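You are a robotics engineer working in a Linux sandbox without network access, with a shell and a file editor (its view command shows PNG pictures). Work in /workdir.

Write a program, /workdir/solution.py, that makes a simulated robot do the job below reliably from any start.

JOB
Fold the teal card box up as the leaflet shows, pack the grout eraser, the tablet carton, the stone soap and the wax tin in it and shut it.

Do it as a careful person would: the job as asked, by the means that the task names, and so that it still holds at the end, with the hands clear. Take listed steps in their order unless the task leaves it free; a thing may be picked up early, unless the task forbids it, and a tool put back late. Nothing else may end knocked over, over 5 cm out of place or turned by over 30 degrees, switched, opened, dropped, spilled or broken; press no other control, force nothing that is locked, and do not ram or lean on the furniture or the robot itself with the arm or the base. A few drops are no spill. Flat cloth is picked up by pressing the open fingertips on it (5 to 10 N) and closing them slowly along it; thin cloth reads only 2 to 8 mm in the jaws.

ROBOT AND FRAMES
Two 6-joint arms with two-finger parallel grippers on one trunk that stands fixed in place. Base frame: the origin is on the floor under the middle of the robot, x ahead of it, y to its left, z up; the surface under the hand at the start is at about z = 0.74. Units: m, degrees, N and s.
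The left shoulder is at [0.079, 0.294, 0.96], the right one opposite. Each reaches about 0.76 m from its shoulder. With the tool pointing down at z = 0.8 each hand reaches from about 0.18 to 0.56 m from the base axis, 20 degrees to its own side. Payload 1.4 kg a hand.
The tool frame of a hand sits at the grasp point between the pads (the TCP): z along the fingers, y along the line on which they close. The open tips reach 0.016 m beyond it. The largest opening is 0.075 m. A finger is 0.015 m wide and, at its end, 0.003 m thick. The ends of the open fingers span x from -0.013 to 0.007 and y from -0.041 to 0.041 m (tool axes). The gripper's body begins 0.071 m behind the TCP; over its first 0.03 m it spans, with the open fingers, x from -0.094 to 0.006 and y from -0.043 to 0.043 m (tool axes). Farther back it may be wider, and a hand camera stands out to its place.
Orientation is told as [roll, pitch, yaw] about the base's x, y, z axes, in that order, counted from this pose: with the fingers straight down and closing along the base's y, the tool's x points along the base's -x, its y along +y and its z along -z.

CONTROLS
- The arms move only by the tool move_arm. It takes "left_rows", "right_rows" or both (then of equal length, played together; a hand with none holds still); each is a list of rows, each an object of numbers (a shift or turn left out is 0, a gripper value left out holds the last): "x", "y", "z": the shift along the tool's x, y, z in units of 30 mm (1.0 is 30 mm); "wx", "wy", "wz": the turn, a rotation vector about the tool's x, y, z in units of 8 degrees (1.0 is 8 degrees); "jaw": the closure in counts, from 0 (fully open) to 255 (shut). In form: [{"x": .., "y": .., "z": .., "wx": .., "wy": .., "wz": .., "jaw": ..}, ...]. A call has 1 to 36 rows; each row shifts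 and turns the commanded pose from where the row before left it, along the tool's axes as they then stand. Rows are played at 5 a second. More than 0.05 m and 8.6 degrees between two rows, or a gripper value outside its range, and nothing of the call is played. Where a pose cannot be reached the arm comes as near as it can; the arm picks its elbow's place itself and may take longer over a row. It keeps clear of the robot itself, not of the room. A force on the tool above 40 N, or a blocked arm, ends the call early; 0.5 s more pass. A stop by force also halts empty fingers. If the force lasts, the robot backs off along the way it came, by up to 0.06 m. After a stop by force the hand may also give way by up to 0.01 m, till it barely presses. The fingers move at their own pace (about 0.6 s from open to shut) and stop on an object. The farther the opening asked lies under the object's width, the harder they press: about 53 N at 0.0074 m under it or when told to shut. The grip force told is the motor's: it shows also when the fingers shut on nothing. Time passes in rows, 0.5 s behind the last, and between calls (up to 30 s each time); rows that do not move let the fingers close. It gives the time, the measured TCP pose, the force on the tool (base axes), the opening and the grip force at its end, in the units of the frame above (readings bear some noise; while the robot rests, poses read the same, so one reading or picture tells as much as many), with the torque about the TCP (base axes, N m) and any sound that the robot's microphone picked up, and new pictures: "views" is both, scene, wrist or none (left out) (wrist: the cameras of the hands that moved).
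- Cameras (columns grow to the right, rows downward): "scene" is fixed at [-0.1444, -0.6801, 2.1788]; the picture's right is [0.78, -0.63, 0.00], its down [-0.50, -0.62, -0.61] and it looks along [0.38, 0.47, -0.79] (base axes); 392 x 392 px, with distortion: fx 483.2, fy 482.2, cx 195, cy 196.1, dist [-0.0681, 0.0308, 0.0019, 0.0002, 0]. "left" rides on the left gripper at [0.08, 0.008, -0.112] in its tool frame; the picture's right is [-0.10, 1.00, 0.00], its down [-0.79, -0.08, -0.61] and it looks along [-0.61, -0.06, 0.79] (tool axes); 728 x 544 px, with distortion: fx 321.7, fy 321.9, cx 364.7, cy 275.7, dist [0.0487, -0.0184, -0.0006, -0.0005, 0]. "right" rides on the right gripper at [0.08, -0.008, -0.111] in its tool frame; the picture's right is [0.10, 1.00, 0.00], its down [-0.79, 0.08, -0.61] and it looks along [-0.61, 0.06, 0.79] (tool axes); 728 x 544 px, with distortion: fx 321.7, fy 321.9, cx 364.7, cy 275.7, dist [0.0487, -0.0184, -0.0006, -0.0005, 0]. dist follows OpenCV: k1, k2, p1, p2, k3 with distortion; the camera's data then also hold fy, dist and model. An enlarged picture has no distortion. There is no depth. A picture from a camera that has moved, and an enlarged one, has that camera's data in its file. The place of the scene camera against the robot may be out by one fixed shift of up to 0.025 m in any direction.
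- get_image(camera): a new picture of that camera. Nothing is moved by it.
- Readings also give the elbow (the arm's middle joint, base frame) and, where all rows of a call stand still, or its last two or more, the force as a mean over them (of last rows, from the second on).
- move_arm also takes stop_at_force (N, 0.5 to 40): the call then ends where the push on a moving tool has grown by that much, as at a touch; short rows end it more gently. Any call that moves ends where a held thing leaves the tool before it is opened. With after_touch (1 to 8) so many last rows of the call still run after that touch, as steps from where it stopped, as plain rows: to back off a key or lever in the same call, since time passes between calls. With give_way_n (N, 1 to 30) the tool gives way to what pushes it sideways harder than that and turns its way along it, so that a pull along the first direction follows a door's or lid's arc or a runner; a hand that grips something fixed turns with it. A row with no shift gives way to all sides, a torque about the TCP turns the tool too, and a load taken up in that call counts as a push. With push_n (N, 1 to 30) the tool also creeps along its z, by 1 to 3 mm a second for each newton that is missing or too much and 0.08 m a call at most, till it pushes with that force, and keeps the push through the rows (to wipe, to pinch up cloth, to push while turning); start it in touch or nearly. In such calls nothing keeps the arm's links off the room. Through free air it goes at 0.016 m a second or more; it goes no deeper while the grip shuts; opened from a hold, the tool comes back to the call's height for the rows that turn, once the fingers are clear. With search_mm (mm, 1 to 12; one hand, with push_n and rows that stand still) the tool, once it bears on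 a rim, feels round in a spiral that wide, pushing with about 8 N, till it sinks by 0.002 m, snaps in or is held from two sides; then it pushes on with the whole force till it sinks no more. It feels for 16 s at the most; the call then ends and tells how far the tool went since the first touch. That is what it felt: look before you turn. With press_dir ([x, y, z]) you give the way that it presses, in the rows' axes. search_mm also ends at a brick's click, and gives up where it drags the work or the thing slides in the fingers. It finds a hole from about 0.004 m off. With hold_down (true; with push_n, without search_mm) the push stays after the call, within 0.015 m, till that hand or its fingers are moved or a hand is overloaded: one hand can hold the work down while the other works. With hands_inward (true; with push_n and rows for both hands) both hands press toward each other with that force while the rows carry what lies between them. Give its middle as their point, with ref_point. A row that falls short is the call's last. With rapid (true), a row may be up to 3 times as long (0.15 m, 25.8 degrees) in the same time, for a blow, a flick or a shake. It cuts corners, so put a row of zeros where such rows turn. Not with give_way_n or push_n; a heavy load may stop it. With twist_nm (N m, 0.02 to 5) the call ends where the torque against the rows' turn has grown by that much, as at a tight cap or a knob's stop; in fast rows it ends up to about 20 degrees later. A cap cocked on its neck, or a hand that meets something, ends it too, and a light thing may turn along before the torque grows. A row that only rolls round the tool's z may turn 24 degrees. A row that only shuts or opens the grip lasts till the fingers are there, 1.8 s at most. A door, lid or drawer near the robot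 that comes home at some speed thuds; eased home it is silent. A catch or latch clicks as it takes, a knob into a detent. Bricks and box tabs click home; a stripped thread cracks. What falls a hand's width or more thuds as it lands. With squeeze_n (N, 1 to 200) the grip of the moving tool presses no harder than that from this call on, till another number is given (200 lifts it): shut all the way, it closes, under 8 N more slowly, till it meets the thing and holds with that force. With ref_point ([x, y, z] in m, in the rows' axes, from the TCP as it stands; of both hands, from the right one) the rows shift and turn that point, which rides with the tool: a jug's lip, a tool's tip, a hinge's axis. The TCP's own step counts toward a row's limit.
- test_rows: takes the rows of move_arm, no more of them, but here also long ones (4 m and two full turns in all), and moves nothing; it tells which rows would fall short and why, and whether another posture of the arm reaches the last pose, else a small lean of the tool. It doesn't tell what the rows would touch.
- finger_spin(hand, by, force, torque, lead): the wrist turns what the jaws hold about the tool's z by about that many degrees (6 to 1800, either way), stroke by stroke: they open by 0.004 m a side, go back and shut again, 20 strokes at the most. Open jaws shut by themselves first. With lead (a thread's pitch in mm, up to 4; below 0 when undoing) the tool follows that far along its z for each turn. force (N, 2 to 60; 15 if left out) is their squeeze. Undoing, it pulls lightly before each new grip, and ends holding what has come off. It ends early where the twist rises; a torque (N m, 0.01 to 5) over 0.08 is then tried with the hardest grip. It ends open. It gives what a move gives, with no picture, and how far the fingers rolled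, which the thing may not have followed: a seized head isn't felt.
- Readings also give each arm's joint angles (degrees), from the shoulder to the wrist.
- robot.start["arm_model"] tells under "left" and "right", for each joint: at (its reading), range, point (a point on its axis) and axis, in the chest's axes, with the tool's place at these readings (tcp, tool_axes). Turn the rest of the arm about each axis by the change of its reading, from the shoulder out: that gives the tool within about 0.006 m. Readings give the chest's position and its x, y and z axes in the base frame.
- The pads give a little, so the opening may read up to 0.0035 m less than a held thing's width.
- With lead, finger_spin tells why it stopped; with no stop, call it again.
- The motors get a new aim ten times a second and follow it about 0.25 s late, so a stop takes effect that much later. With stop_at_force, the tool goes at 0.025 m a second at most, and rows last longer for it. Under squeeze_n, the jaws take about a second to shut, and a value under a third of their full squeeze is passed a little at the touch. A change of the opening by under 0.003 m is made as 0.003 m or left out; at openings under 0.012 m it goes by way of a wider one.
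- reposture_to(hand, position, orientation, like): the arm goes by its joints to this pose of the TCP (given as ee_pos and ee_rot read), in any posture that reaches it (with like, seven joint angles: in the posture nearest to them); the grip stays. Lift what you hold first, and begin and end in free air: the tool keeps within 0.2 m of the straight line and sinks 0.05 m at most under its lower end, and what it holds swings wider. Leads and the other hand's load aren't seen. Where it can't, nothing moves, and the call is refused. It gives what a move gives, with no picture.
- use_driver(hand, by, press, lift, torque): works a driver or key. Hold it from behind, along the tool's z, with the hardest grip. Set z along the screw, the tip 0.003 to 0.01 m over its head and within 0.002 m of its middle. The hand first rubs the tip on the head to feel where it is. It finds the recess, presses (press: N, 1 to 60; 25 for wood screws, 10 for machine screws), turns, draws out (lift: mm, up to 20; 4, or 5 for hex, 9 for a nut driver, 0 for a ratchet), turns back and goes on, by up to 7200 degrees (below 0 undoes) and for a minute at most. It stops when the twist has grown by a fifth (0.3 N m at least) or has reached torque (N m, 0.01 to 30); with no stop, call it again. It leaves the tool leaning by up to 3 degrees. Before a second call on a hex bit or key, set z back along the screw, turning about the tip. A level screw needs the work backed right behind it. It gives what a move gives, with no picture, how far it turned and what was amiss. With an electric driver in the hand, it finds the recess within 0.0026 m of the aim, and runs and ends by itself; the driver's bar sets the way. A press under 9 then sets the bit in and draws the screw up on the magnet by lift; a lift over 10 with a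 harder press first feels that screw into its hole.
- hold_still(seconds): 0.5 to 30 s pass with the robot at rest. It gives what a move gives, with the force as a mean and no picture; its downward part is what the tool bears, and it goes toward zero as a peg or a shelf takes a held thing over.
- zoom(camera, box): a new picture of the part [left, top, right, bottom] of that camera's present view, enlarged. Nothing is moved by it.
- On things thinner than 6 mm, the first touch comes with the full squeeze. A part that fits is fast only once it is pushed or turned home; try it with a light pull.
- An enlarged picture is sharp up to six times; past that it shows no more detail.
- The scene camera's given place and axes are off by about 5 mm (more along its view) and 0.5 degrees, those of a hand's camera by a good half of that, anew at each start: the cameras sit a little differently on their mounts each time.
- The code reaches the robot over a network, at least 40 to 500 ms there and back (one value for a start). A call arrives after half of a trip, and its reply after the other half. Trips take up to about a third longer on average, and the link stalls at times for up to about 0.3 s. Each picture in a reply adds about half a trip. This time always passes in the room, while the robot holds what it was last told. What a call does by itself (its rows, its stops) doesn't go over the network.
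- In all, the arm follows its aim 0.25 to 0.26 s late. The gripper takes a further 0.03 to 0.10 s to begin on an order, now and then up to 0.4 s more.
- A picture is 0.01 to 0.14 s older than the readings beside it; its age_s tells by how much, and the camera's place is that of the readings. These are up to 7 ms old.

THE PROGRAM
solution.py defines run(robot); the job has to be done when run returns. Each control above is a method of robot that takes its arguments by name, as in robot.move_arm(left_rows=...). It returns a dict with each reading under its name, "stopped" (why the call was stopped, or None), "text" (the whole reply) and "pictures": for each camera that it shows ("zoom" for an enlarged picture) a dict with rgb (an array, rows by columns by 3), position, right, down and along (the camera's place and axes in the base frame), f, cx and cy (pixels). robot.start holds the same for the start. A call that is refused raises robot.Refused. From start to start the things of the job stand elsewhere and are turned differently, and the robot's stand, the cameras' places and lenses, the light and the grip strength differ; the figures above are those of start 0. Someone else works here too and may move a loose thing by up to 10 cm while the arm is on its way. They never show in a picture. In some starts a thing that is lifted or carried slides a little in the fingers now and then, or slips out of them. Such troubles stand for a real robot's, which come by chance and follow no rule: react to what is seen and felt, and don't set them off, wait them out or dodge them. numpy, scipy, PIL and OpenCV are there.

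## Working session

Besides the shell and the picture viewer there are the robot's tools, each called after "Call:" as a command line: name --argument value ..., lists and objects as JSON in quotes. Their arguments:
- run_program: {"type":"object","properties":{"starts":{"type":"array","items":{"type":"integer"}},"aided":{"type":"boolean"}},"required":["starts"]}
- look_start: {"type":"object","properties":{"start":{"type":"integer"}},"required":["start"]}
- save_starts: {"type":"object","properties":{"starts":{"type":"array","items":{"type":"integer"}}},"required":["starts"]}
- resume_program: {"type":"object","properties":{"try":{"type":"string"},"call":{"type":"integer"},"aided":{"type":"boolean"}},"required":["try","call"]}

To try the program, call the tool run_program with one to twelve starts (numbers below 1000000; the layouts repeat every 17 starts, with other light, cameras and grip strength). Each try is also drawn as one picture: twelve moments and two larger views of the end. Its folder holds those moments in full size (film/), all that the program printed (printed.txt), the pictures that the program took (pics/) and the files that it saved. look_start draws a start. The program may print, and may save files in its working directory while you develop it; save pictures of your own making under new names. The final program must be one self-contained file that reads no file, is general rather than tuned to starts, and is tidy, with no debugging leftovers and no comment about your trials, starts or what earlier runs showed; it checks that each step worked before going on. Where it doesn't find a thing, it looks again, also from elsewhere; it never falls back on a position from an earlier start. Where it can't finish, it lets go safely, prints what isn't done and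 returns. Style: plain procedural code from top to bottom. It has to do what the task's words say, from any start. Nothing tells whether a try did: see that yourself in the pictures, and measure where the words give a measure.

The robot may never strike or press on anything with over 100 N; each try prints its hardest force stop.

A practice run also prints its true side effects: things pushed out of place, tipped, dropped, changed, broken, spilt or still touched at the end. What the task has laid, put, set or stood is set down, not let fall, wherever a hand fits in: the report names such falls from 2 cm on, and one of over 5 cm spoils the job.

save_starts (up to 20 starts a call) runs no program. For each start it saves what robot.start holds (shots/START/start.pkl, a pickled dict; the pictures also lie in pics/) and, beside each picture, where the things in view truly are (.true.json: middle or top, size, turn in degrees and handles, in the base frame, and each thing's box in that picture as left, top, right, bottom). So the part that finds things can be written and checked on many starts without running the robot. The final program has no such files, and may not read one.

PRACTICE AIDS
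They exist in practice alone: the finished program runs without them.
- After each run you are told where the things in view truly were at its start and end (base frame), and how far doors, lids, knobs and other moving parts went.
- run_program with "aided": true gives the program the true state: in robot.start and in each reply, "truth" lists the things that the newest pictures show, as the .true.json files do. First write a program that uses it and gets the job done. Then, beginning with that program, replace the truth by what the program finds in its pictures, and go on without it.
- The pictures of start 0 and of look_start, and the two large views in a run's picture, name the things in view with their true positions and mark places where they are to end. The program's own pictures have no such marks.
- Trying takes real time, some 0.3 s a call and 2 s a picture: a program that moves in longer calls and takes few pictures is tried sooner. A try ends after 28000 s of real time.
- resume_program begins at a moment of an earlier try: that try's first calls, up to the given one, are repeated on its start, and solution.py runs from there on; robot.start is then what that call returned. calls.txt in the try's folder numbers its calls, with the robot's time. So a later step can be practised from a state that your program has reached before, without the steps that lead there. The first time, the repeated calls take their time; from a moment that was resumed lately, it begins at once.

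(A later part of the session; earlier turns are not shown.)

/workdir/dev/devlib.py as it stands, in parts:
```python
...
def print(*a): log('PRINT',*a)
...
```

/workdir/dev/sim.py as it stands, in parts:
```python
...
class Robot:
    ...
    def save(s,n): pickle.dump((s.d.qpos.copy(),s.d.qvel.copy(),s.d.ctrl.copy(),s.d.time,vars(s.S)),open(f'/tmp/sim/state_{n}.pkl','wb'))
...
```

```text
truly, at the start (base frame, m): teal card box middle [0.511, 0.164, 0.741], turned -72.0 degrees; grout eraser middle [0.542, -0.214, 0.753], turned 136.0 degrees; teal card box inside top [0.512, 0.164, 0.743], turned -72.0 degrees; tablet carton middle [0.519, -0.093, 0.753], turned 136.0 degrees; stone soap middle [0.47, -0.145, 0.753], turned 136.0 degrees; wax tin middle [0.591, -0.162, 0.753], turned 46.0 degrees; teal card box inner wall middle [0.377, 0.119, 0.741], turned to 0.0 degrees (shut 90.0, open 0.0); teal card box wall top middle [0.402, 0.127, 0.741], turned to -0.0 degrees (shut 90.0, open 0.0); teal card box front wall middle [0.426, 0.135, 0.741], turned to -0.0 degrees (shut 90.0, open 0.0); teal card box left front ear middle [0.389, 0.238, 0.741], turned to -0.0 degrees (shut 90.0, open 0.0); teal card box right front ear middle [0.458, 0.031, 0.741], turned to -0.0 degrees (shut 90.0, open 0.0); teal card box left side middle [0.476, 0.267, 0.741], turned to 0.0 degrees (shut 90.0, open 0.0); teal card box right side middle [0.545, 0.06, 0.741], turned to 0.0 degrees (shut 90.0, open 0.0); teal card box back wall middle [0.596, 0.192, 0.741], turned to -0.0 degrees (shut 90.0, open 0.0); teal card box left back ear middle [0.56, 0.295, 0.741], turned to 0.0 degrees (shut 90.0, open 0.0); grey goods tray middle [0.53, -0.154, 0.746], turned 46.0 degrees
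truly, at the end (base frame, m): teal card box middle [0.367, 0.134, 0.741], turned 1.0 degrees; teal card box inside top [0.367, 0.136, 0.743], turned 1.0 degrees; teal card box back wall middle [0.367, 0.202, 0.764], turned to 87.3 degrees (shut 90.0, open 0.0); teal card box right back ear middle [0.428, 0.198, 0.764], turned to 89.4 degrees (shut 90.0, open 0.0); teal card box lid middle [0.367, 0.141, 0.784], turned to 94.6 degrees (shut 90.0, open 0.0); teal card box left lid wing middle [0.286, 0.138, 0.768], turned to 92.7 degrees (shut 90.0, open 0.0); teal card box left side middle [0.281, 0.133, 0.764], turned to 90.2 degrees (shut 90.0, open 0.0); teal card box right lid wing middle [0.449, 0.14, 0.768], turned to 92.0 degrees (shut 90.0, open 0.0); teal card box right side middle [0.454, 0.135, 0.764], turned to 89.6 degrees (shut 90.0, open 0.0); teal card box wall top middle [0.368, 0.071, 0.787], turned to 83.2 degrees (shut 90.0, open 0.0); teal card box inner wall middle [0.368, 0.074, 0.765], turned to 95.8 degrees (shut 90.0, open 0.0); grey goods tray middle [0.527, -0.16, 0.746], turned 46.0 degrees; teal card box front wall middle [0.368, 0.067, 0.764], turned to 89.4 degrees (shut 90.0, open 0.0)
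truly, parts that move: teal card box inner wall turns from 90 (shut) to 0 (open) degrees: 0 at the start, 0 to 109.2 on the way, 95.8 at the end; teal card box wall top turns from 90 (shut) to 0 (open) degrees: -0 at the start, -0.2 to 98.5 on the way, 83.2 at the end; teal card box front wall turns from 90 (shut) to 0 (open) degrees: -0 at the start, -0.6 to 90.7 on the way, 89.4 at the end; teal card box left front ear turns from 90 (shut) to 0 (open) degrees: -0 at the start, -22 to 155.3 on the way, 89.6 at the end; teal card box right front ear turns from 90 (shut) to 0 (open) degrees: -0 at the start, -26.4 to 154.6 on the way, 89.6 at the end; teal card box left side turns from 90 (shut) to 0 (open) degrees: 0 at the start, 0 to 145.7 on the way, 90.2 at the end; teal card box right side turns from 90 (shut) to 0 (open) degrees: 0 at the start, 0 to 147.3 on the way, 89.6 at the end; teal card box back wall turns from 90 (shut) to 0 (open) degrees: -0 at the start, -0.3 to 90.6 on the way, 87.3 at the end
The box is folded, packed and shut.

start 130: the program ran to its end; ended at 860 s after 388 calls; force stops 1, the hardest at 40 N; side effects: none; picture: runs/053_start130/film.png
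truly, at the start (base frame, m): teal card box middle [0.435, 0.204, 0.741], turned -50.0 degrees; grout eraser middle [0.373, -0.137, 0.753], turned 49.0 degrees; teal card box inside top [0.437, 0.205, 0.743], turned -50.0 degrees; tablet carton middle [0.493, -0.109, 0.753], turned 49.0 degrees; stone soap middle [0.439, -0.062, 0.753], turned 49.0 degrees; wax tin middle [0.428, -0.185, 0.753], turned -41.0 degrees; teal card box inner wall middle [0.328, 0.113, 0.741], turned to 0.0 degrees (shut 90.0, open 0.0); teal card box wall top middle [0.348, 0.129, 0.741], turned to -0.0 degrees (shut 90.0, open 0.0); teal card box front wall middle [0.367, 0.146, 0.741], turned to -0.0 degrees (shut 90.0, open 0.0); teal card box left front ear middle [0.295, 0.227, 0.741], turned to -0.0 degrees (shut 90.0, open 0.0); teal card box left side middle [0.365, 0.287, 0.741], turned to 0.0 degrees (shut 90.0, open 0.0); teal card box right front ear middle [0.436, 0.062, 0.741], turned to -0.0 degrees (shut 90.0, open 0.0); teal card box right side middle [0.506, 0.121, 0.741], turned to 0.0 degrees (shut 90.0, open 0.0); teal card box back wall middle [0.503, 0.262, 0.741], turned to -0.0 degrees (shut 90.0, open 0.0); teal card box left back ear middle [0.432, 0.344, 0.741], turned to 0.0 degrees (shut 90.0, open 0.0); teal card box right back ear middle [0.574, 0.179, 0.741], turned to 0.0 degrees (shut 90.0, open 0.0)
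truly, at the end (base frame, m): teal card box back wall middle [0.35, 0.204, 0.764], turned to 87.2 degrees (shut 90.0, open 0.0); teal card box right back ear middle [0.411, 0.2, 0.764], turned to 89.4 degrees (shut 90.0, open 0.0); teal card box lid middle [0.35, 0.144, 0.786], turned to 93.3 degrees (shut 90.0, open 0.0); teal card box left lid wing middle [0.269, 0.141, 0.769], turned to 92.2 degrees (shut 90.0, open 0.0); teal card box left side middle [0.263, 0.137, 0.764], turned to 89.8 degrees (shut 90.0, open 0.0); teal card box right lid wing middle [0.431, 0.141, 0.769], turned to 91.9 degrees (shut 90.0, open 0.0); teal card box right side middle [0.437, 0.136, 0.764], turned to 89.5 degrees (shut 90.0, open 0.0); teal card box wall top middle [0.35, 0.073, 0.787], turned to 85.6 degrees (shut 90.0, open 0.0); teal card box lid flap middle [0.35, 0.081, 0.767], turned to 86.3 degrees (shut 90.0, open 0.0); grey goods tray middle [0.435, -0.125, 0.746], turned -42.0 degrees; teal card box inner wall middle [0.35, 0.077, 0.765], turned to 93.4 degrees (shut 90.0, open 0.0); teal card box front wall middle [0.35, 0.07, 0.764], turned to 89.4 degrees (shut 90.0, open 0.0)
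truly, parts that move: teal card box inner wall turns from 90 (shut) to 0 (open) degrees: 0 at the start, 0 to 110.2 on the way, 93.4 at the end; teal card box wall top turns from 90 (shut) to 0 (open) degrees: -0 at the start, -0.2 to 97.8 on the way, 85.6 at the end; teal card box front wall turns from 90 (shut) to 0 (open) degrees: -0 at the start, -1.2 to 90.7 on the way, 89.4 at the end; teal card box left front ear turns from 90 (shut) to 0 (open) degrees: -0 at the start, -23.2 to 156.1 on the way, 89.6 at the end; teal card box left side turns from 90 (shut) to 0 (open) degrees: 0 at the start, 0 to 146.2 on the way, 89.8 at the end; teal card box right front ear turns from 90 (shut) to 0 (open) degrees: -0 at the start, -27.6 to 155.1 on the way, 89.6 at the end; teal card box right side turns from 90 (shut) to 0 (open) degrees: 0 at the start, 0 to 147.6 on the way, 89.5 at the end; teal card box back wall turns from 90 (shut) to 0 (open) degrees: -0 at the start, -0.4 to 90.6 on the way, 87.2 at the end
Trouble with raising a side: stopped in row 9 (left hand): the force on the tool passed its limit at 40 N (the readings are from after the stop); the commanded pose is now the measured one.
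The box is folded, packed and shut.

start 131: the program ran to its end; ended at 1020 s after 442 calls; force stops 0; side effects: none; picture: runs/053_start131/film.png
truly, at the start (base frame, m): teal card box middle [0.414, 0.162, 0.741], turned 29.0 degrees; grout eraser middle [0.261, -0.152, 0.753], turned 54.0 degrees; teal card box inside top [0.413, 0.164, 0.743], turned 29.0 degrees; tablet carton middle [0.378, -0.113, 0.753], turned 54.0 degrees; stone soap middle [0.319, -0.071, 0.753], turned 54.0 degrees; wax tin middle [0.319, -0.194, 0.753], turned -36.0 degrees; teal card box left side middle [0.319, 0.109, 0.741], turned to 0.0 degrees (shut 90.0, open 0.0); teal card box left back ear middle [0.276, 0.187, 0.741], turned to 0.0 degrees (shut 90.0, open 0.0); teal card box back wall middle [0.371, 0.24, 0.741], turned to -0.0 degrees (shut 90.0, open 0.0); grey goods tray middle [0.319, -0.133, 0.746], turned -36.0 degrees; teal card box left front ear middle [0.363, 0.029, 0.741], turned to -0.0 degrees (shut 90.0, open 0.0); teal card box left lid wing middle [0.242, 0.268, 0.741], turned to 0.0 degrees (shut 90.0, open 0.0); teal card box lid middle [0.33, 0.314, 0.741], turned to -0.0 degrees (shut 90.0, open 0.0); teal card box front wall middle [0.457, 0.084, 0.741], turned to -0.0 degrees (shut 90.0, open 0.0); teal card box wall top middle [0.47, 0.061, 0.741], turned to -0.0 degrees (shut 90.0, open 0.0); teal card box inner wall middle [0.482, 0.039, 0.741], turned to 0.0 degrees (shut 90.0, open 0.0)
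truly, at the end (base frame, m): teal card box inside top [0.358, 0.139, 0.743], turned 0.0 degrees; teal card box back wall middle [0.359, 0.205, 0.764], turned to 87.4 degrees (shut 90.0, open 0.0); teal card box right back ear middle [0.42, 0.2, 0.764], turned to 89.4 degrees (shut 90.0, open 0.0); teal card box lid middle [0.358, 0.144, 0.783], turned to 95.6 degrees (shut 90.0, open 0.0); teal card box left lid wing middle [0.277, 0.143, 0.766], turned to 92.9 degrees (shut 90.0, open 0.0); teal card box left side middle [0.272, 0.137, 0.764], turned to 90.2 degrees (shut 90.0, open 0.0); grey goods tray middle [0.318, -0.133, 0.746], turned -36.0 degrees; teal card box right lid wing middle [0.44, 0.142, 0.766], turned to 92.2 degrees (shut 90.0, open 0.0); teal card box right side middle [0.445, 0.137, 0.764], turned to 89.8 degrees (shut 90.0, open 0.0); teal card box wall top middle [0.358, 0.074, 0.787], turned to 83.8 degrees (shut 90.0, open 0.0); teal card box inner wall middle [0.358, 0.077, 0.765], turned to 95.2 degrees (shut 90.0, open 0.0); teal card box front wall middle [0.358, 0.07, 0.764], turned to 89.4 degrees (shut 90.0, open 0.0)
truly, parts that move: teal card box left side turns from 90 (shut) to 0 (open) degrees: 0 at the start, 0 to 147.4 on the way, 90.2 at the end; teal card box left back ear turns from 90 (shut) to 0 (open) degrees: 0 at the start, -27.3 to 157.5 on the way, 89.5 at the end; teal card box back wall turns from 90 (shut) to 0 (open) degrees: -0 at the start, -0.6 to 90.6 on the way, 87.4 at the end; teal card box left front ear turns from 90 (shut) to 0 (open) degrees: -0 at the start, -26.7 to 155.9 on the way, 89.6 at the end; teal card box left lid wing turns from 90 (shut) to 0 (open) degrees: 0 at the start, 0 to 155.4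 on the way, 92.9 at the end; teal card box lid turns from 90 (shut) to 0 (open) degrees: -0 at the start, -0.8 to 95.6 on the way, 95.6 at the end; teal card box front wall turns from 90 (shut) to 0 (open) degrees: -0 at the start, -0.7 to 90.7 on the way, 89.4 at the end; teal card box wall top turns from 90 (shut) to 0 (open) degrees: -0 at the start, -0.2 to 98.5 on the way, 83.8 at the end
The box is folded, packed and shut.

start 132: the program ran to its end; ended at 1124 s after 472 calls; force stops 1, the hardest at 40 N; side effects: none; picture: runs/053_start132/film.png
truly, at the start (base frame, m): teal card box middle [0.477, 0.055, 0.741], turned 54.0 degrees; grout eraser middle [0.534, -0.337, 0.753], turned 142.0 degrees; teal card box inside top [0.476, 0.056, 0.743], turned 54.0 degrees; tablet carton middle [0.499, -0.219, 0.753], turned 142.0 degrees; stone soap middle [0.455, -0.276, 0.753], turned 142.0 degrees; wax tin middle [0.578, -0.28, 0.753], turned 52.0 degrees; teal card box left lid wing middle [0.276, 0.077, 0.741], turned to 0.0 degrees (shut 90.0, open 0.0); teal card box left back ear middle [0.341, 0.018, 0.741], turned to 0.0 degrees (shut 90.0, open 0.0); teal card box left side middle [0.413, -0.034, 0.741], turned to 0.0 degrees (shut 90.0, open 0.0); teal card box lid middle [0.336, 0.156, 0.741], turned to -0.0 degrees (shut 90.0, open 0.0); teal card box back wall middle [0.405, 0.107, 0.741], turned to -0.0 degrees (shut 90.0, open 0.0); teal card box lid flap middle [0.272, 0.202, 0.741], turned to 0.0 degrees (shut 90.0, open 0.0); teal card box left front ear middle [0.488, -0.087, 0.741], turned to -0.0 degrees (shut 90.0, open 0.0); teal card box right lid wing middle [0.392, 0.238, 0.741], turned to 0.0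 degrees (shut 90.0, open 0.0); teal card box right back ear middle [0.469, 0.195, 0.741], turned to 0.0 degrees (shut 90.0, open 0.0); teal card box front wall middle [0.549, 0.003, 0.741], turned to -0.0 degrees (shut 90.0, open 0.0)
truly, at the end (base frame, m): teal card box inside top [0.364, 0.132, 0.743], turned 0.0 degrees; teal card box back wall middle [0.364, 0.197, 0.764], turned to 87.5 degrees (shut 90.0, open 0.0); teal card box right back ear middle [0.425, 0.193, 0.764], turned to 90.1 degrees (shut 90.0, open 0.0); teal card box lid middle [0.364, 0.137, 0.783], turned to 95.6 degrees (shut 90.0, open 0.0); grey goods tray middle [0.515, -0.279, 0.746], turned 53.0 degrees; teal card box left lid wing middle [0.283, 0.135, 0.766], turned to 92.0 degrees (shut 90.0, open 0.0); teal card box left side middle [0.278, 0.13, 0.764], turned to 90.1 degrees (shut 90.0, open 0.0); teal card box right lid wing middle [0.445, 0.135, 0.766], turned to 92.5 degrees (shut 90.0, open 0.0); teal card box right side middle [0.451, 0.13, 0.764], turned to 89.8 degrees (shut 90.0, open 0.0); teal card box wall top middle [0.364, 0.066, 0.787], turned to 84.1 degrees (shut 90.0, open 0.0); teal card box inner wall middle [0.364, 0.07, 0.765], turned to 94.9 degrees (shut 90.0, open 0.0); teal card box front wall middle [0.364, 0.063, 0.764], turned to 89.4 degrees (shut 90.0, open 0.0)
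truly, parts that move: teal card box left lid wing turns from 90 (shut) to 0 (open) degrees: 0 at the start, 0 to 155.5 on the way, 92 at the end; teal card box left back ear turns from 90 (shut) to 0 (open) degrees: 0 at the start, -27.8 to 155.8 on the way, 90 at the end; teal card box left side turns from 90 (shut) to 0 (open) degrees: 0 at the start, 0 to 147.6 on the way, 90.1 at the end; teal card box lid turns from 90 (shut) to 0 (open) degrees: -0 at the start, -0.3 to 95.6 on the way, 95.6 at the end; teal card box back wall turns from 90 (shut) to 0 (open) degrees: -0 at the start, -0.7 to 90.6 on the way, 87.5 at the end; teal card box lid flap turns from 90 (shut) to 0 (open) degrees: 0 at the start, 0 to 122.2 on the way, 84 at the end; teal card box left front ear turns from 90 (shut) to 0 (open) degrees: -0 at the start, -27.3 to 160.5 on the way, 89.6 at the end; teal card box right lid wing turns from 90 (shut) to 0 (open) degrees: 0 at the start, 0 to 155.5 on the way, 92.5 at the end
Trouble with moving the box: stopped in row 4 (left hand): the force on the tool passed its limit at 40 N (the readings are from after the stop); the commanded pose is now the measured one.
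The box is folded, packed and shut.

start 133: the program ran to its end; ended at 924 s after 413 calls; force stops 0; side effects: none; picture: runs/053_start133/film.png
truly, at the start (base frame, m): teal card box middle [0.358, 0.127, 0.741], turned 0.0 degrees; grout eraser middle [0.475, -0.201, 0.753], turned -163.0 degrees; teal card box inside top [0.358, 0.129, 0.743], turned 0.0 degrees; tablet carton middle [0.359, -0.161, 0.753], turned -163.0 degrees; stone soap middle [0.379, -0.23, 0.753], turned -163.0 degrees; wax tin middle [0.454, -0.132, 0.753], turned 107.0 degrees; teal card box left side middle [0.249, 0.127, 0.741], turned to 0.0 degrees (shut 90.0, open 0.0); teal card box front wall middle [0.357, 0.038, 0.741], turned to -0.0 degrees (shut 90.0, open 0.0); teal card box back wall middle [0.358, 0.216, 0.741], turned to -0.0 degrees (shut 90.0, open 0.0); teal card box left back ear middle [0.249, 0.216, 0.741], turned to 0.0 degrees (shut 90.0, open 0.0); teal card box left front ear middle [0.248, 0.035, 0.741], turned to -0.0 degrees (shut 90.0, open 0.0); teal card box wall top middle [0.357, 0.012, 0.741], turned to -0.0 degrees (shut 90.0, open 0.0); teal card box inner wall middle [0.357, -0.014, 0.741], turned to 0.0 degrees (shut 90.0, open 0.0); teal card box right side middle [0.467, 0.126, 0.741], turned to 0.0 degrees (shut 90.0, open 0.0); grey goods tray middle [0.417, -0.181, 0.746], turned 107.0 degrees; teal card box right back ear middle [0.467, 0.215, 0.741], turned to 0.0 degrees (shut 90.0, open 0.0)
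truly, at the end (base frame, m): teal card box middle [0.364, 0.13, 0.741], turned -1.0 degrees; teal card box inside top [0.364, 0.132, 0.743], turned -1.0 degrees; teal card box left back ear middle [0.304, 0.195, 0.764], turned to 90.1 degrees (shut 90.0, open 0.0); teal card box back wall middle [0.365, 0.198, 0.764], turned to 87.5 degrees (shut 90.0, open 0.0); teal card box lid middle [0.364, 0.137, 0.783], turned to 95.6 degrees (shut 90.0, open 0.0); teal card box left lid wing middle [0.283, 0.137, 0.766], turned to 93.7 degrees (shut 90.0, open 0.0); teal card box left side middle [0.278, 0.132, 0.764], turned to 90.3 degrees (shut 90.0, open 0.0); grey goods tray middle [0.417, -0.181, 0.746], turned 107.0 degrees; teal card box right lid wing middle [0.445, 0.134, 0.766], turned to 92.8 degrees (shut 90.0, open 0.0); teal card box right side middle [0.45, 0.129, 0.764], turned to 89.7 degrees (shut 90.0, open 0.0); teal card box wall top middle [0.363, 0.067, 0.787], turned to 84.4 degrees (shut 90.0, open 0.0); teal card box lid flap middle [0.363, 0.075, 0.762], turned to 84.0 degrees (shut 90.0, open 0.0); teal card box left front ear middle [0.305, 0.068, 0.764], turned to 89.6 degrees (shut 90.0, open 0.0); teal card box inner wall middle [0.363, 0.071, 0.765], turned to 94.6 degrees (shut 90.0, open 0.0); teal card box front wall middle [0.363, 0.064, 0.764], turned to 89.4 degrees (shut 90.0, open 0.0)
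truly, parts that move: teal card box left side turns from 90 (shut) to 0 (open) degrees: 0 at the start, 0 to 147.8 on the way, 90.3 at the end; teal card box front wall turns from 90 (shut) to 0 (open) degrees: -0 at the start, -1.1 to 90.7 on the way, 89.4 at the end; teal card box back wall turns from 90 (shut) to 0 (open) degrees: -0 at the start, -0.5 to 90.6 on the way, 87.5 at the end; teal card box left back ear turns from 90 (shut) to 0 (open) degrees: 0 at the start, -27.8 to 156 on the way, 90.1 at the end; teal card box left front ear turns from 90 (shut) to 0 (open) degrees: -0 at the start, -27.8 to 155.6 on the way, 89.6 at the end; teal card box wall top turns from 90 (shut) to 0 (open) degrees: -0 at the start, -0.1 to 98.6 on the way, 84.4 at the end; teal card box inner wall turns from 90 (shut) to 0 (open) degrees: 0 at the start, 0 to 108.7 on the way, 94.6 at the end; teal card box right side turns from 90 (shut) to 0 (open) degrees: 0 at the start, -0.1 to 147.3 on the way, 89.7 at the end
The box is folded, packed and shut.

start 135: the program ran to its end; ended at 1057 s after 397 calls; force stops 0; side effects: none; picture: runs/053_start135/film.png
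truly, at the start (base frame, m): teal card box middle [0.44, 0.21, 0.741], turned -42.0 degrees; grout eraser middle [0.377, -0.04, 0.753], turned -85.0 degrees; teal card box inside top [0.441, 0.211, 0.743], turned -42.0 degrees; tablet carton middle [0.315, -0.147, 0.753], turned -85.0 degrees; stone soap middle [0.386, -0.14, 0.753], turned -85.0 degrees; wax tin middle [0.305, -0.047, 0.753], turned -175.0 degrees; teal card box left front ear middle [0.297, 0.215, 0.741], turned to -0.0 degrees (shut 90.0, open 0.0); teal card box left side middle [0.359, 0.283, 0.741], turned to 0.0 degrees (shut 90.0, open 0.0); teal card box front wall middle [0.38, 0.144, 0.741], turned to -0.0 degrees (shut 90.0, open 0.0); teal card box wall top middle [0.362, 0.125, 0.741], turned to -0.0 degrees (shut 90.0, open 0.0); teal card box inner wall middle [0.345, 0.106, 0.741], turned to 0.0 degrees (shut 90.0, open 0.0); teal card box left back ear middle [0.418, 0.349, 0.741], turned to 0.0 degrees (shut 90.0, open 0.0); teal card box back wall middle [0.5, 0.276, 0.741], turned to -0.0 degrees (shut 90.0, open 0.0); teal card box right front ear middle [0.459, 0.069, 0.741], turned to -0.0 degrees (shut 90.0, open 0.0); teal card box right side middle [0.521, 0.137, 0.741], turned to 0.0 degrees (shut 90.0, open 0.0); teal card box right back ear middle [0.58, 0.203, 0.741], turned to 0.0 degrees (shut 90.0, open 0.0)
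truly, at the end (base frame, m): teal card box inside top [0.374, 0.131, 0.743], turned -1.0 degrees; teal card box back wall middle [0.376, 0.197, 0.764], turned to 87.4 degrees (shut 90.0, open 0.0); teal card box right back ear middle [0.437, 0.191, 0.764], turned to 89.7 degrees (shut 90.0, open 0.0); teal card box lid middle [0.375, 0.137, 0.785], turned to 94.4 degrees (shut 90.0, open 0.0); teal card box left lid wing middle [0.293, 0.136, 0.768], turned to 92.5 degrees (shut 90.0, open 0.0); teal card box left side middle [0.288, 0.131, 0.764], turned to 90.3 degrees (shut 90.0, open 0.0); teal card box right lid wing middle [0.456, 0.132, 0.768], turned to 91.9 degrees (shut 90.0, open 0.0); teal card box right side middle [0.461, 0.128, 0.764], turned to 89.7 degrees (shut 90.0, open 0.0); teal card box wall top middle [0.373, 0.066, 0.787], turned to 82.6 degrees (shut 90.0, open 0.0); teal card box lid flap middle [0.373, 0.074, 0.764], turned to 85.2 degrees (shut 90.0, open 0.0); teal card box inner wall middle [0.373, 0.07, 0.765], turned to 96.4 degrees (shut 90.0, open 0.0); grey goods tray middle [0.348, -0.088, 0.746], turned -174.0 degrees; teal card box front wall middle [0.373, 0.063, 0.764], turned to 89.4 degrees (shut 90.0, open 0.0)
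truly, parts that move: teal card box left front ear turns from 90 (shut) to 0 (open) degrees: -0 at the start, -24.1 to 155.3 on the way, 89.6 at the end; teal card box left side turns from 90 (shut) to 0 (open) degrees: 0 at the start, 0 to 146.5 on the way, 90.3 at the end; teal card box front wall turns from 90 (shut) to 0 (open) degrees: -0 at the start, -1.8 to 90.7 on the way, 89.4 at the end; teal card box wall top turns from 90 (shut) to 0 (open) degrees: -0 at the start, -0.2 to 98.5 on the way, 82.6 at the end; teal card box inner wall turns from 90 (shut) to 0 (open) degrees: 0 at the start, 0 to 110.6 on the way, 96.4 at the end; teal card box left back ear turns from 90 (shut) to 0 (open) degrees: 0 at the start, -24.5 to 156.1 on the way, 89.9 at the end; teal card box back wall turns from 90 (shut) to 0 (open) degrees: -0 at the start, -0.4 to 90.6 on the way, 87.4 at the end; teal card box right front ear turns from 90 (shut) to 0 (open) degrees: -0 at the start, -27.5 to 154.2 on the way, 89.6 at the end
The box is folded, packed and shut.
```

```bash
cd /workdir; cmp solution.py dev/final_D.py && echo same; ls runs/053_start122 runs/053_start122/film; ls runs/053_start122/pics | tail -24 | tr '\n' ' '; echo; tail -45 runs/053_start121/calls.txt | tr '\n' ';'; echo; cat runs/053_*/printed.txt | sort | uniq -c
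```

```text
same
runs/053_start122:
calls.txt
film
film.png
pics
printed.txt
solution.py

runs/053_start122/film:
00_0s.png
01_43s.png
02_78s.png
03_109s.png
04_157s.png
05_222s.png
06_333s.png
07_487s.png
08_686s.png
09_824s.png
10_964s.png
11_1112s.png
481_left.json 481_left.png 483_left.json 483_left.png 485_left.json 485_left.png 487_left.json 487_left.png 489_left.json 489_left.png 495_left.json 495_left.png 497_left.json 497_left.png 500_left.json 500_left.png 502_left.json 502_left.png 504_left.json 504_left.png 510_right.json 510_right.png 512_right.json 512_right.png 
343 855.8 s move_arm;344 856.9 s move_arm;345 861.1 s move_arm;346 862.6 s move_arm;347 864.7 s move_arm;348 866.0 s move_arm;349 867.2 s move_arm;350 868.3 s move_arm;351 869.5 s move_arm;352 870.6 s move_arm;353 873.6 s move_arm;354 873.8 s get_image;355 876.7 s move_arm;356 879.0 s move_arm;357 879.2 s get_image;358 881.4 s move_arm;359 881.6 s get_image;360 884.2 s move_arm;361 884.5 s get_image;362 888.0 s move_arm;363 890.2 s move_arm;364 891.7 s move_arm;365 894.1 s move_arm;366 899.9 s move_arm;367 903.2 s move_arm;368 904.5 s move_arm;369 905.6 s move_arm;370 907.5 s move_arm;371 909.1 s move_arm;372 910.4 s move_arm;373 912.6 s move_arm;374 914.1 s move_arm;375 926.9 s hold_still;376 928.6 s move_arm;377 930.8 s move_arm;378 931.1 s get_image;379 933.0 s move_arm;380 933.3 s get_image;381 936.0 s move_arm;382 936.2 s get_image;383 938.1 s move_arm;384 938.3 s get_image;385 940.3 s move_arm;386 940.5 s get_image;387 946.8 s move_arm;
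     12 The box is folded, packed and shut.
      1 Trouble with moving the box: stopped in row 4 (left hand): the force on the tool passed its limit at 40 N (the readings are from after the stop); the commanded pose is now the measured one.
      1 Trouble with packing the stone soap: the stone soap isn't where it was.
      1 Trouble with raising a side: stopped in row 9 (left hand): the force on the tool passed its limit at 40 N (the readings are from after the stop); the commanded pose is now the measured one.
```

View /workdir/runs/053_start122/film.png

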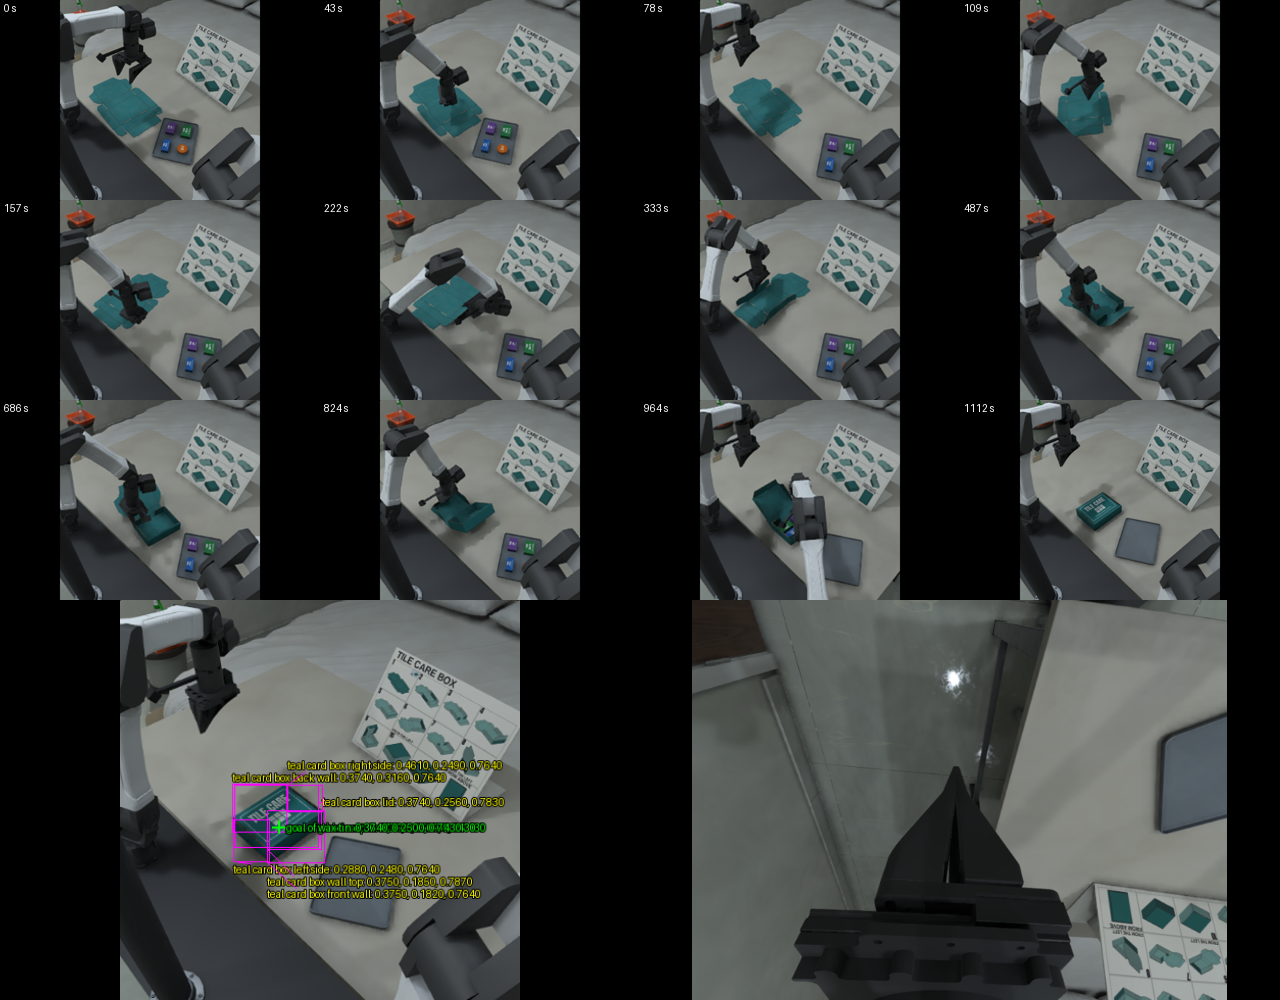

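```bash
cd /workdir; cmp solution.py dev/final_D.py && echo same; ls -d runs/053_*; ls runs/053_start121 runs/053_start121/film; ls runs/053_start121/pics | tail -30; wc -l solution.py
```

```text
same
runs/053_start121
runs/053_start122
runs/053_start123
runs/053_start124
runs/053_start125
runs/053_start127
runs/053_start129
runs/053_start130
runs/053_start131
runs/053_start132
runs/053_start133
runs/053_start135
runs/053_start121:
calls.txt
film
film.png
pics
printed.txt
solution.py

runs/053_start121/film:
00_0s.png
01_32s.png
02_57s.png
03_94s.png
04_118s.png
05_178s.png
06_236s.png
07_377s.png
08_469s.png
09_691s.png
10_814s.png
11_947s.png
366_left.json
366_left.png
370_right.json
370_right.png
382_right.json
382_right.png
385_left.json
385_left.png
387_left.json
387_left.png
391_right.json
391_right.png
404_right.json
404_right.png
407_left.json
407_left.png
409_left.json
409_left.png
411_left.json
411_left.png
429_left.json
429_left.png
431_left.json
431_left.png
433_left.json
433_left.png
435_left.json
435_left.png
437_left.json
437_left.png
1986 solution.py
```

```bash
cd /workdir; cat runs/053_start121/printed.txt | tail -40; tail -90 runs/053_start121/calls.txt | cut -c1-150; ls runs/053_start121/pics | grep png | tr '\n' ' '; sed -n '/^def run/,$p' solution.py
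```

```text
The box is folded, packed and shut.
298 785.5 s move_arm
299 786.6 s move_arm
300 786.9 s get_image
301 788.0 s move_arm
302 789.1 s move_arm
303 793.3 s move_arm
304 794.8 s move_arm
305 797.2 s move_arm
306 798.5 s move_arm
307 799.7 s move_arm
308 800.9 s move_arm
309 802.0 s move_arm
310 803.1 s move_arm
311 806.1 s move_arm
312 806.3 s get_image
313 809.3 s move_arm
314 811.5 s move_arm
315 811.8 s get_image
316 813.9 s move_arm
317 814.2 s get_image
318 817.0 s move_arm
319 819.0 s move_arm
320 820.1 s move_arm
321 820.4 s get_image
322 821.6 s move_arm
323 822.7 s move_arm
324 826.9 s move_arm
325 828.4 s move_arm
326 830.6 s move_arm
327 831.9 s move_arm
328 833.1 s move_arm
329 834.2 s move_arm
330 835.4 s move_arm
331 836.5 s move_arm
332 839.5 s move_arm
333 839.7 s get_image
334 842.8 s move_arm
335 845.0 s move_arm
336 845.2 s get_image
337 847.3 s move_arm
338 847.6 s get_image
339 850.8 s move_arm
340 853.1 s move_arm
341 854.3 s move_arm
342 854.5 s get_image
343 855.8 s move_arm
344 856.9 s move_arm
345 861.1 s move_arm
346 862.6 s move_arm
347 864.7 s move_arm
348 866.0 s move_arm
349 867.2 s move_arm
350 868.3 s move_arm
351 869.5 s move_arm
352 870.6 s move_arm
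353 873.6 s move_arm
354 873.8 s get_image
355 876.7 s move_arm
356 879.0 s move_arm
357 879.2 s get_image
358 881.4 s move_arm
359 881.6 s get_image
360 884.2 s move_arm
361 884.5 s get_image
362 888.0 s move_arm
363 890.2 s move_arm
364 891.7 s move_arm
365 894.1 s move_arm
366 899.9 s move_arm
367 903.2 s move_arm
368 904.5 s move_arm
369 905.6 s move_arm
370 907.5 s move_arm
371 909.1 s move_arm
372 910.4 s move_arm
373 912.6 s move_arm
374 914.1 s move_arm
375 926.9 s hold_still
376 928.6 s move_arm
377 930.8 s move_arm
378 931.1 s get_image
379 933.0 s move_arm
380 933.3 s get_image
381 936.0 s move_arm
382 936.2 s get_image
383 938.1 s move_arm
384 938.3 s get_image
385 940.3 s move_arm
386 940.5 s get_image
387 946.8 s move_arm
000_left.png 000_right.png 000_scene.png 004_right.png 007_right.png 009_right.png 011_right.png 014_right.png 017_right.png 019_right.png 023_left.png 026_left.png 028_left.png 031_left.png 033_left.png 036_left.png 038_left.png 042_right.png 044_right.png 047_right.png 054_left.png 057_left.png 062_left.png 065_left.png 067_left.png 070_left.png 072_left.png 075_left.png 077_left.png 080_left.png 082_left.png 085_left.png 087_left.png 101_left.png 103_left.png 115_left.png 118_left.png 127_left.png 130_left.png 142_left.png 144_left.png 153_left.png 155_left.png 162_left.png 164_left.png 183_left.png 185_left.png 201_left.png 203_left.png 210_left.png 212_left.png 231_left.png 233_left.png 252_left.png 254_left.png 272_left.png 274_left.png 281_left.png 283_left.png 292_left.png 294_left.png 302_left.png 304_left.png 310_left.png 312_left.png 320_left.png 322_left.png 326_right.png 339_right.png 342_left.png 344_left.png 348_right.png 360_right.png 363_left.png 366_left.png 370_right.png 382_right.png 385_left.png 387_left.png 391_right.png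 404_right.png 407_left.png 409_left.png 411_left.png 429_left.png 431_left.png 433_left.png 435_left.png 437_left.png def run(robot):
    begin(robot)
    steps = {"find the blank": find_blank, "find the goods": clear_the_way, "raise the sides": raise_sides,
             "fold and lock the front wall": close_front, "raise the back wall": close_back,
             "fold the lid's wings and flap": shape_lid, "pack the goods": pack_goods, "shut the lid": close_lid,
             "put the tray back if it was moved": put_tray_back}
    try:
        for name in list(steps):
            steps[name]()
            del steps[name]
    except Trouble as trouble:
        print(f"Stopped, as {trouble}. Not done: {'; '.join(steps)}.")
        back_off()
    else:
        print("The box is folded, packed and shut.")
    for hand in HANDS:
        with suppress(Trouble):
            park(hand)
```

```bash
cd /workdir; python3 - <<'E'
import glob
from PIL import Image, ImageDraw
ds=sorted(glob.glob('runs/053_start*'))
ims=[]
for d in ds:
    f=sorted(glob.glob(d+'/film/*.png'))[-1]
    im=Image.open(f).convert('RGB'); print(f, im.size)
    im.thumbnail((480,480))
    ImageDraw.Draw(im).text((4,4),d[-3:],fill=(255,0,0))
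    ims.append(im)
w,h=ims[0].size
M=Image.new('RGB',(w*4,h*3))
for i,im in enumerate(ims): M.paste(im,((i%4)*w,(i//4)*h))
M.save('/tmp/end_montage_053.png')
E
```

```text
runs/053_start121/film/11_947s.png (640, 400)
runs/053_start122/film/11_1112s.png (640, 400)
runs/053_start123/film/11_827s.png (640, 400)
runs/053_start124/film/11_1094s.png (640, 400)
runs/053_start125/film/11_916s.png (640, 400)
runs/053_start127/film/11_983s.png (640, 400)
runs/053_start129/film/11_935s.png (640, 400)
runs/053_start130/film/11_860s.png (640, 400)
runs/053_start131/film/11_1020s.png (640, 400)
runs/053_start132/film/11_1124s.png (640, 400)
runs/053_start133/film/11_924s.png (640, 400)
runs/053_start135/film/11_1057s.png (640, 400)
```

View /tmp/end_montage_053.png

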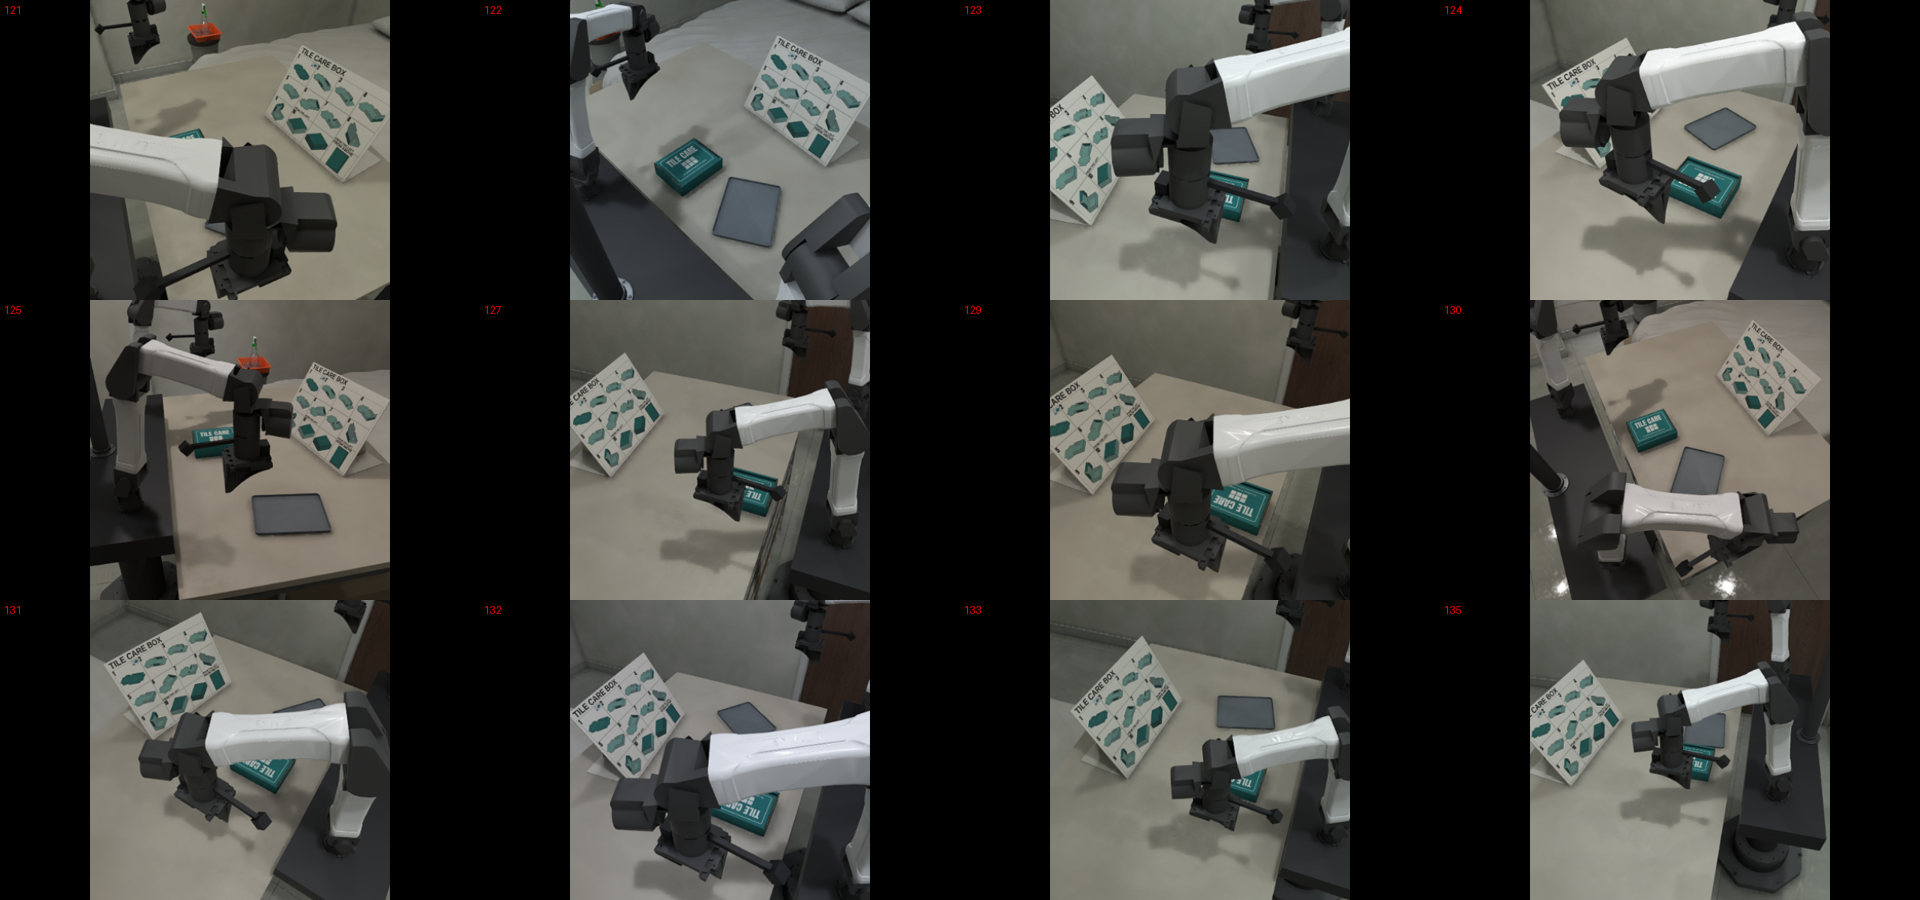

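```bash
cd /workdir; sed -n '/^def pack_goods/,/^def run/p' solution.py | head -220; for d in runs/053_start*; do echo $d $(cat $d/printed.txt | tail -2); ls $d/pics | grep png | tail -24 | tr '\n' ' '; echo; done
```

```text
def pack_goods():
    for _ in range(3):
        with suppress(Trouble):
            make_room(MAIN_PLACE, pack_and_shut)
        for name in GOODS:
            attempt(f"packing the {name}", lambda: in_the_box(name), lambda: check_packing(name),
                    at_place, MAIN_PLACE, pack, name, tries=5)
        make_room(MAIN_PLACE, shut_lid)
        find_goods(*GOODS)
        if all(map(in_the_box, GOODS)):
            return
    raise Trouble("the goods don't lie in the box")


def tidy_goods():
    """Set down anew what lies where the lid's wings and flap come down."""
    find_goods(*GOODS)
    for name in GOODS:
        if not in_the_box(name, (79, 55)):
            try_once(f"tidying the {name}", lambda: check_packing(name), at_place, MAIN_PLACE, pack, name)


def check_lid():
    survey("back", "lid", "flap")


def lid_beyond(back, lid):
    return world.folds["back"] > back and world.folds["lid"] > lid


def close_lid():
    """Shut the lid; if it springs open, lay it back and see to the wings, the flap and the goods first."""
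    for lid in (63, 61, 65, 63):
        try_once("shutting the lid", check_lid, at_place, MAIN_PLACE, shut_lid, lid)
        if lid_beyond(72, 70) and not lid_beyond(82, 85):
            try_once("pressing the lid", check_lid, at_place, MAIN_PLACE, press_lid_again)
        if lid_beyond(79, 82):
            return
        attempt("opening the lid", lambda: world.folds["back"] + world.folds["lid"] < 72, check_lid,
                at_place, MAIN_PLACE, choose, open_lid, [(0,), (25,), (50,)])
        shape_lid()
        tidy_goods()
        pack_goods()
    raise Trouble("the lid doesn't stay shut")


def put_tray_back():
    if world.tray_home is not None:
        world.goods, world.obstacles = {}, apply(world.tray_home, TRAY_TOP)
        attempt("pushing the box aside", lambda: lies_free(world.box), survey, push_box_aside, tries=5)
        move_tray(world.tray_home, find_tray)


def run(robot):
runs/053_start121 The box is folded, packed and shut.
320_left.png 322_left.png 326_right.png 339_right.png 342_left.png 344_left.png 348_right.png 360_right.png 363_left.png 366_left.png 370_right.png 382_right.png 385_left.png 387_left.png 391_right.png 404_right.png 407_left.png 409_left.png 411_left.png 429_left.png 431_left.png 433_left.png 435_left.png 437_left.png 
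runs/053_start122 The box is folded, packed and shut.
408_left.png 413_right.png 425_right.png 428_left.png 430_left.png 434_right.png 448_right.png 451_left.png 453_left.png 455_left.png 473_left.png 475_left.png 481_left.png 483_left.png 485_left.png 487_left.png 489_left.png 495_left.png 497_left.png 500_left.png 502_left.png 504_left.png 510_right.png 512_right.png 
runs/053_start123 The box is folded, packed and shut.
282_left.png 288_left.png 290_left.png 298_left.png 300_left.png 304_right.png 317_right.png 320_left.png 322_left.png 326_right.png 338_right.png 342_left.png 344_left.png 348_right.png 357_right.png 360_left.png 362_left.png 366_right.png 379_right.png 382_left.png 384_left.png 386_left.png 405_left.png 407_left.png 
runs/053_start124 The box is folded, packed and shut.
337_left.png 343_left.png 345_left.png 354_left.png 356_left.png 360_right.png 373_right.png 377_left.png 379_left.png 383_right.png 396_right.png 399_left.png 401_left.png 406_right.png 420_right.png 423_left.png 425_left.png 429_right.png 445_right.png 448_left.png 450_left.png 452_left.png 470_left.png 472_left.png 
runs/053_start125 The box is folded, packed and shut.
310_left.png 312_left.png 316_right.png 327_right.png 330_left.png 332_left.png 336_right.png 352_right.png 355_left.png 357_left.png 361_right.png 374_right.png 377_left.png 380_left.png 384_right.png 399_right.png 402_left.png 404_left.png 406_left.png 424_left.png 426_left.png 429_left.png 431_left.png 433_left.png 
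runs/053_start127 Trouble with packing the stone soap: the stone soap isn't where it was. The box is folded, packed and shut.
358_left.png 360_left.png 364_right.png 370_right.png 373_left.png 375_left.png 379_right.png 393_right.png 396_left.png 398_left.png 402_right.png 418_right.png 421_left.png 423_left.png 427_right.png 441_right.png 445_left.png 447_left.png 449_left.png 467_left.png 469_left.png 471_left.png 473_left.png 475_left.png 
runs/053_start129 The box is folded, packed and shut.
304_left.png 306_left.png 314_left.png 316_left.png 320_right.png 336_right.png 339_left.png 341_left.png 345_right.png 359_right.png 362_left.png 364_left.png 368_right.png 380_right.png 383_left.png 385_left.png 390_right.png 405_right.png 408_left.png 410_left.png 412_left.png 414_left.png 432_left.png 434_left.png 
runs/053_start130 Trouble with raising a side: stopped in row 9 (left hand): the force on the tool passed its limit at 40 N (the readings are from after the stop); the commanded pose is now the measured one. The box is folded, packed and shut.
303_left.png 309_left.png 311_left.png 320_left.png 322_left.png 326_right.png 339_right.png 342_left.png 344_left.png 348_right.png 364_right.png 367_left.png 369_left.png 373_right.png 385_right.png 388_left.png 390_left.png 395_right.png 409_right.png 412_left.png 414_left.png 416_left.png 434_left.png 436_left.png 
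runs/053_start131 The box is folded, packed and shut.
369_left.png 375_left.png 377_left.png 386_left.png 388_left.png 392_right.png 404_right.png 407_left.png 409_left.png 414_right.png 422_right.png 425_left.png 427_left.png 431_right.png 445_right.png 448_left.png 450_left.png 454_right.png 467_right.png 470_left.png 472_left.png 474_left.png 492_left.png 494_left.png 
runs/053_start132 Trouble with moving the box: stopped in row 4 (left hand): the force on the tool passed its limit at 40 N (the readings are from after the stop); the commanded pose is now the measured one. The box is folded, packed and shut.
400_left.png 402_left.png 409_left.png 411_left.png 415_right.png 430_right.png 433_left.png 435_left.png 439_right.png 450_right.png 454_left.png 456_left.png 460_right.png 473_right.png 476_left.png 478_left.png 482_right.png 498_right.png 501_left.png 503_left.png 505_left.png 507_left.png 525_left.png 527_left.png 
runs/053_start133 The box is folded, packed and shut.
334_left.png 336_left.png 340_right.png 355_right.png 359_left.png 361_left.png 365_right.png 380_right.png 383_left.png 385_left.png 390_right.png 405_right.png 408_left.png 410_left.png 414_right.png 430_right.png 433_left.png 435_left.png 437_left.png 455_left.png 457_left.png 459_left.png 461_left.png 463_left.png 
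runs/053_start135 The box is folded, packed and shut.
321_left.png 329_left.png 331_left.png 335_right.png 349_right.png 352_left.png 354_left.png 358_right.png 371_right.png 374_left.png 376_left.png 380_right.png 392_right.png 395_left.png 398_left.png 402_right.png 415_right.png 418_left.png 420_left.png 422_left.png 440_left.png 442_left.png 449_right.png 451_right.png 
```

```bash
cd /workdir; python3 - <<'E'
from PIL import Image, ImageDraw
pre={121:409,122:453,123:384,124:450,125:404,127:447,129:412,130:414,131:472,132:505,133:435,135:420}
post={121:429,122:473,123:405,124:470,125:424,127:467,129:432,130:434,131:492,132:525,133:455,135:440}
for name,tab in (('pre',pre),('post',post)):
    M=Image.new('RGB',(500*4,374*3))
    for i,(s,n) in enumerate(tab.items()):
        im=Image.open(f'runs/053_start{s}/pics/{n:03d}_left.png').convert('RGB').resize((500,374),Image.LANCZOS)
        ImageDraw.Draw(im).text((4,4),f'{s}/{n}',fill=(255,0,0))
        M.paste(im,((i%4)*500,(i//4)*374))
    M.save(f'/tmp/{name}_montage_053.png')
E
```

```text
(no output)
```

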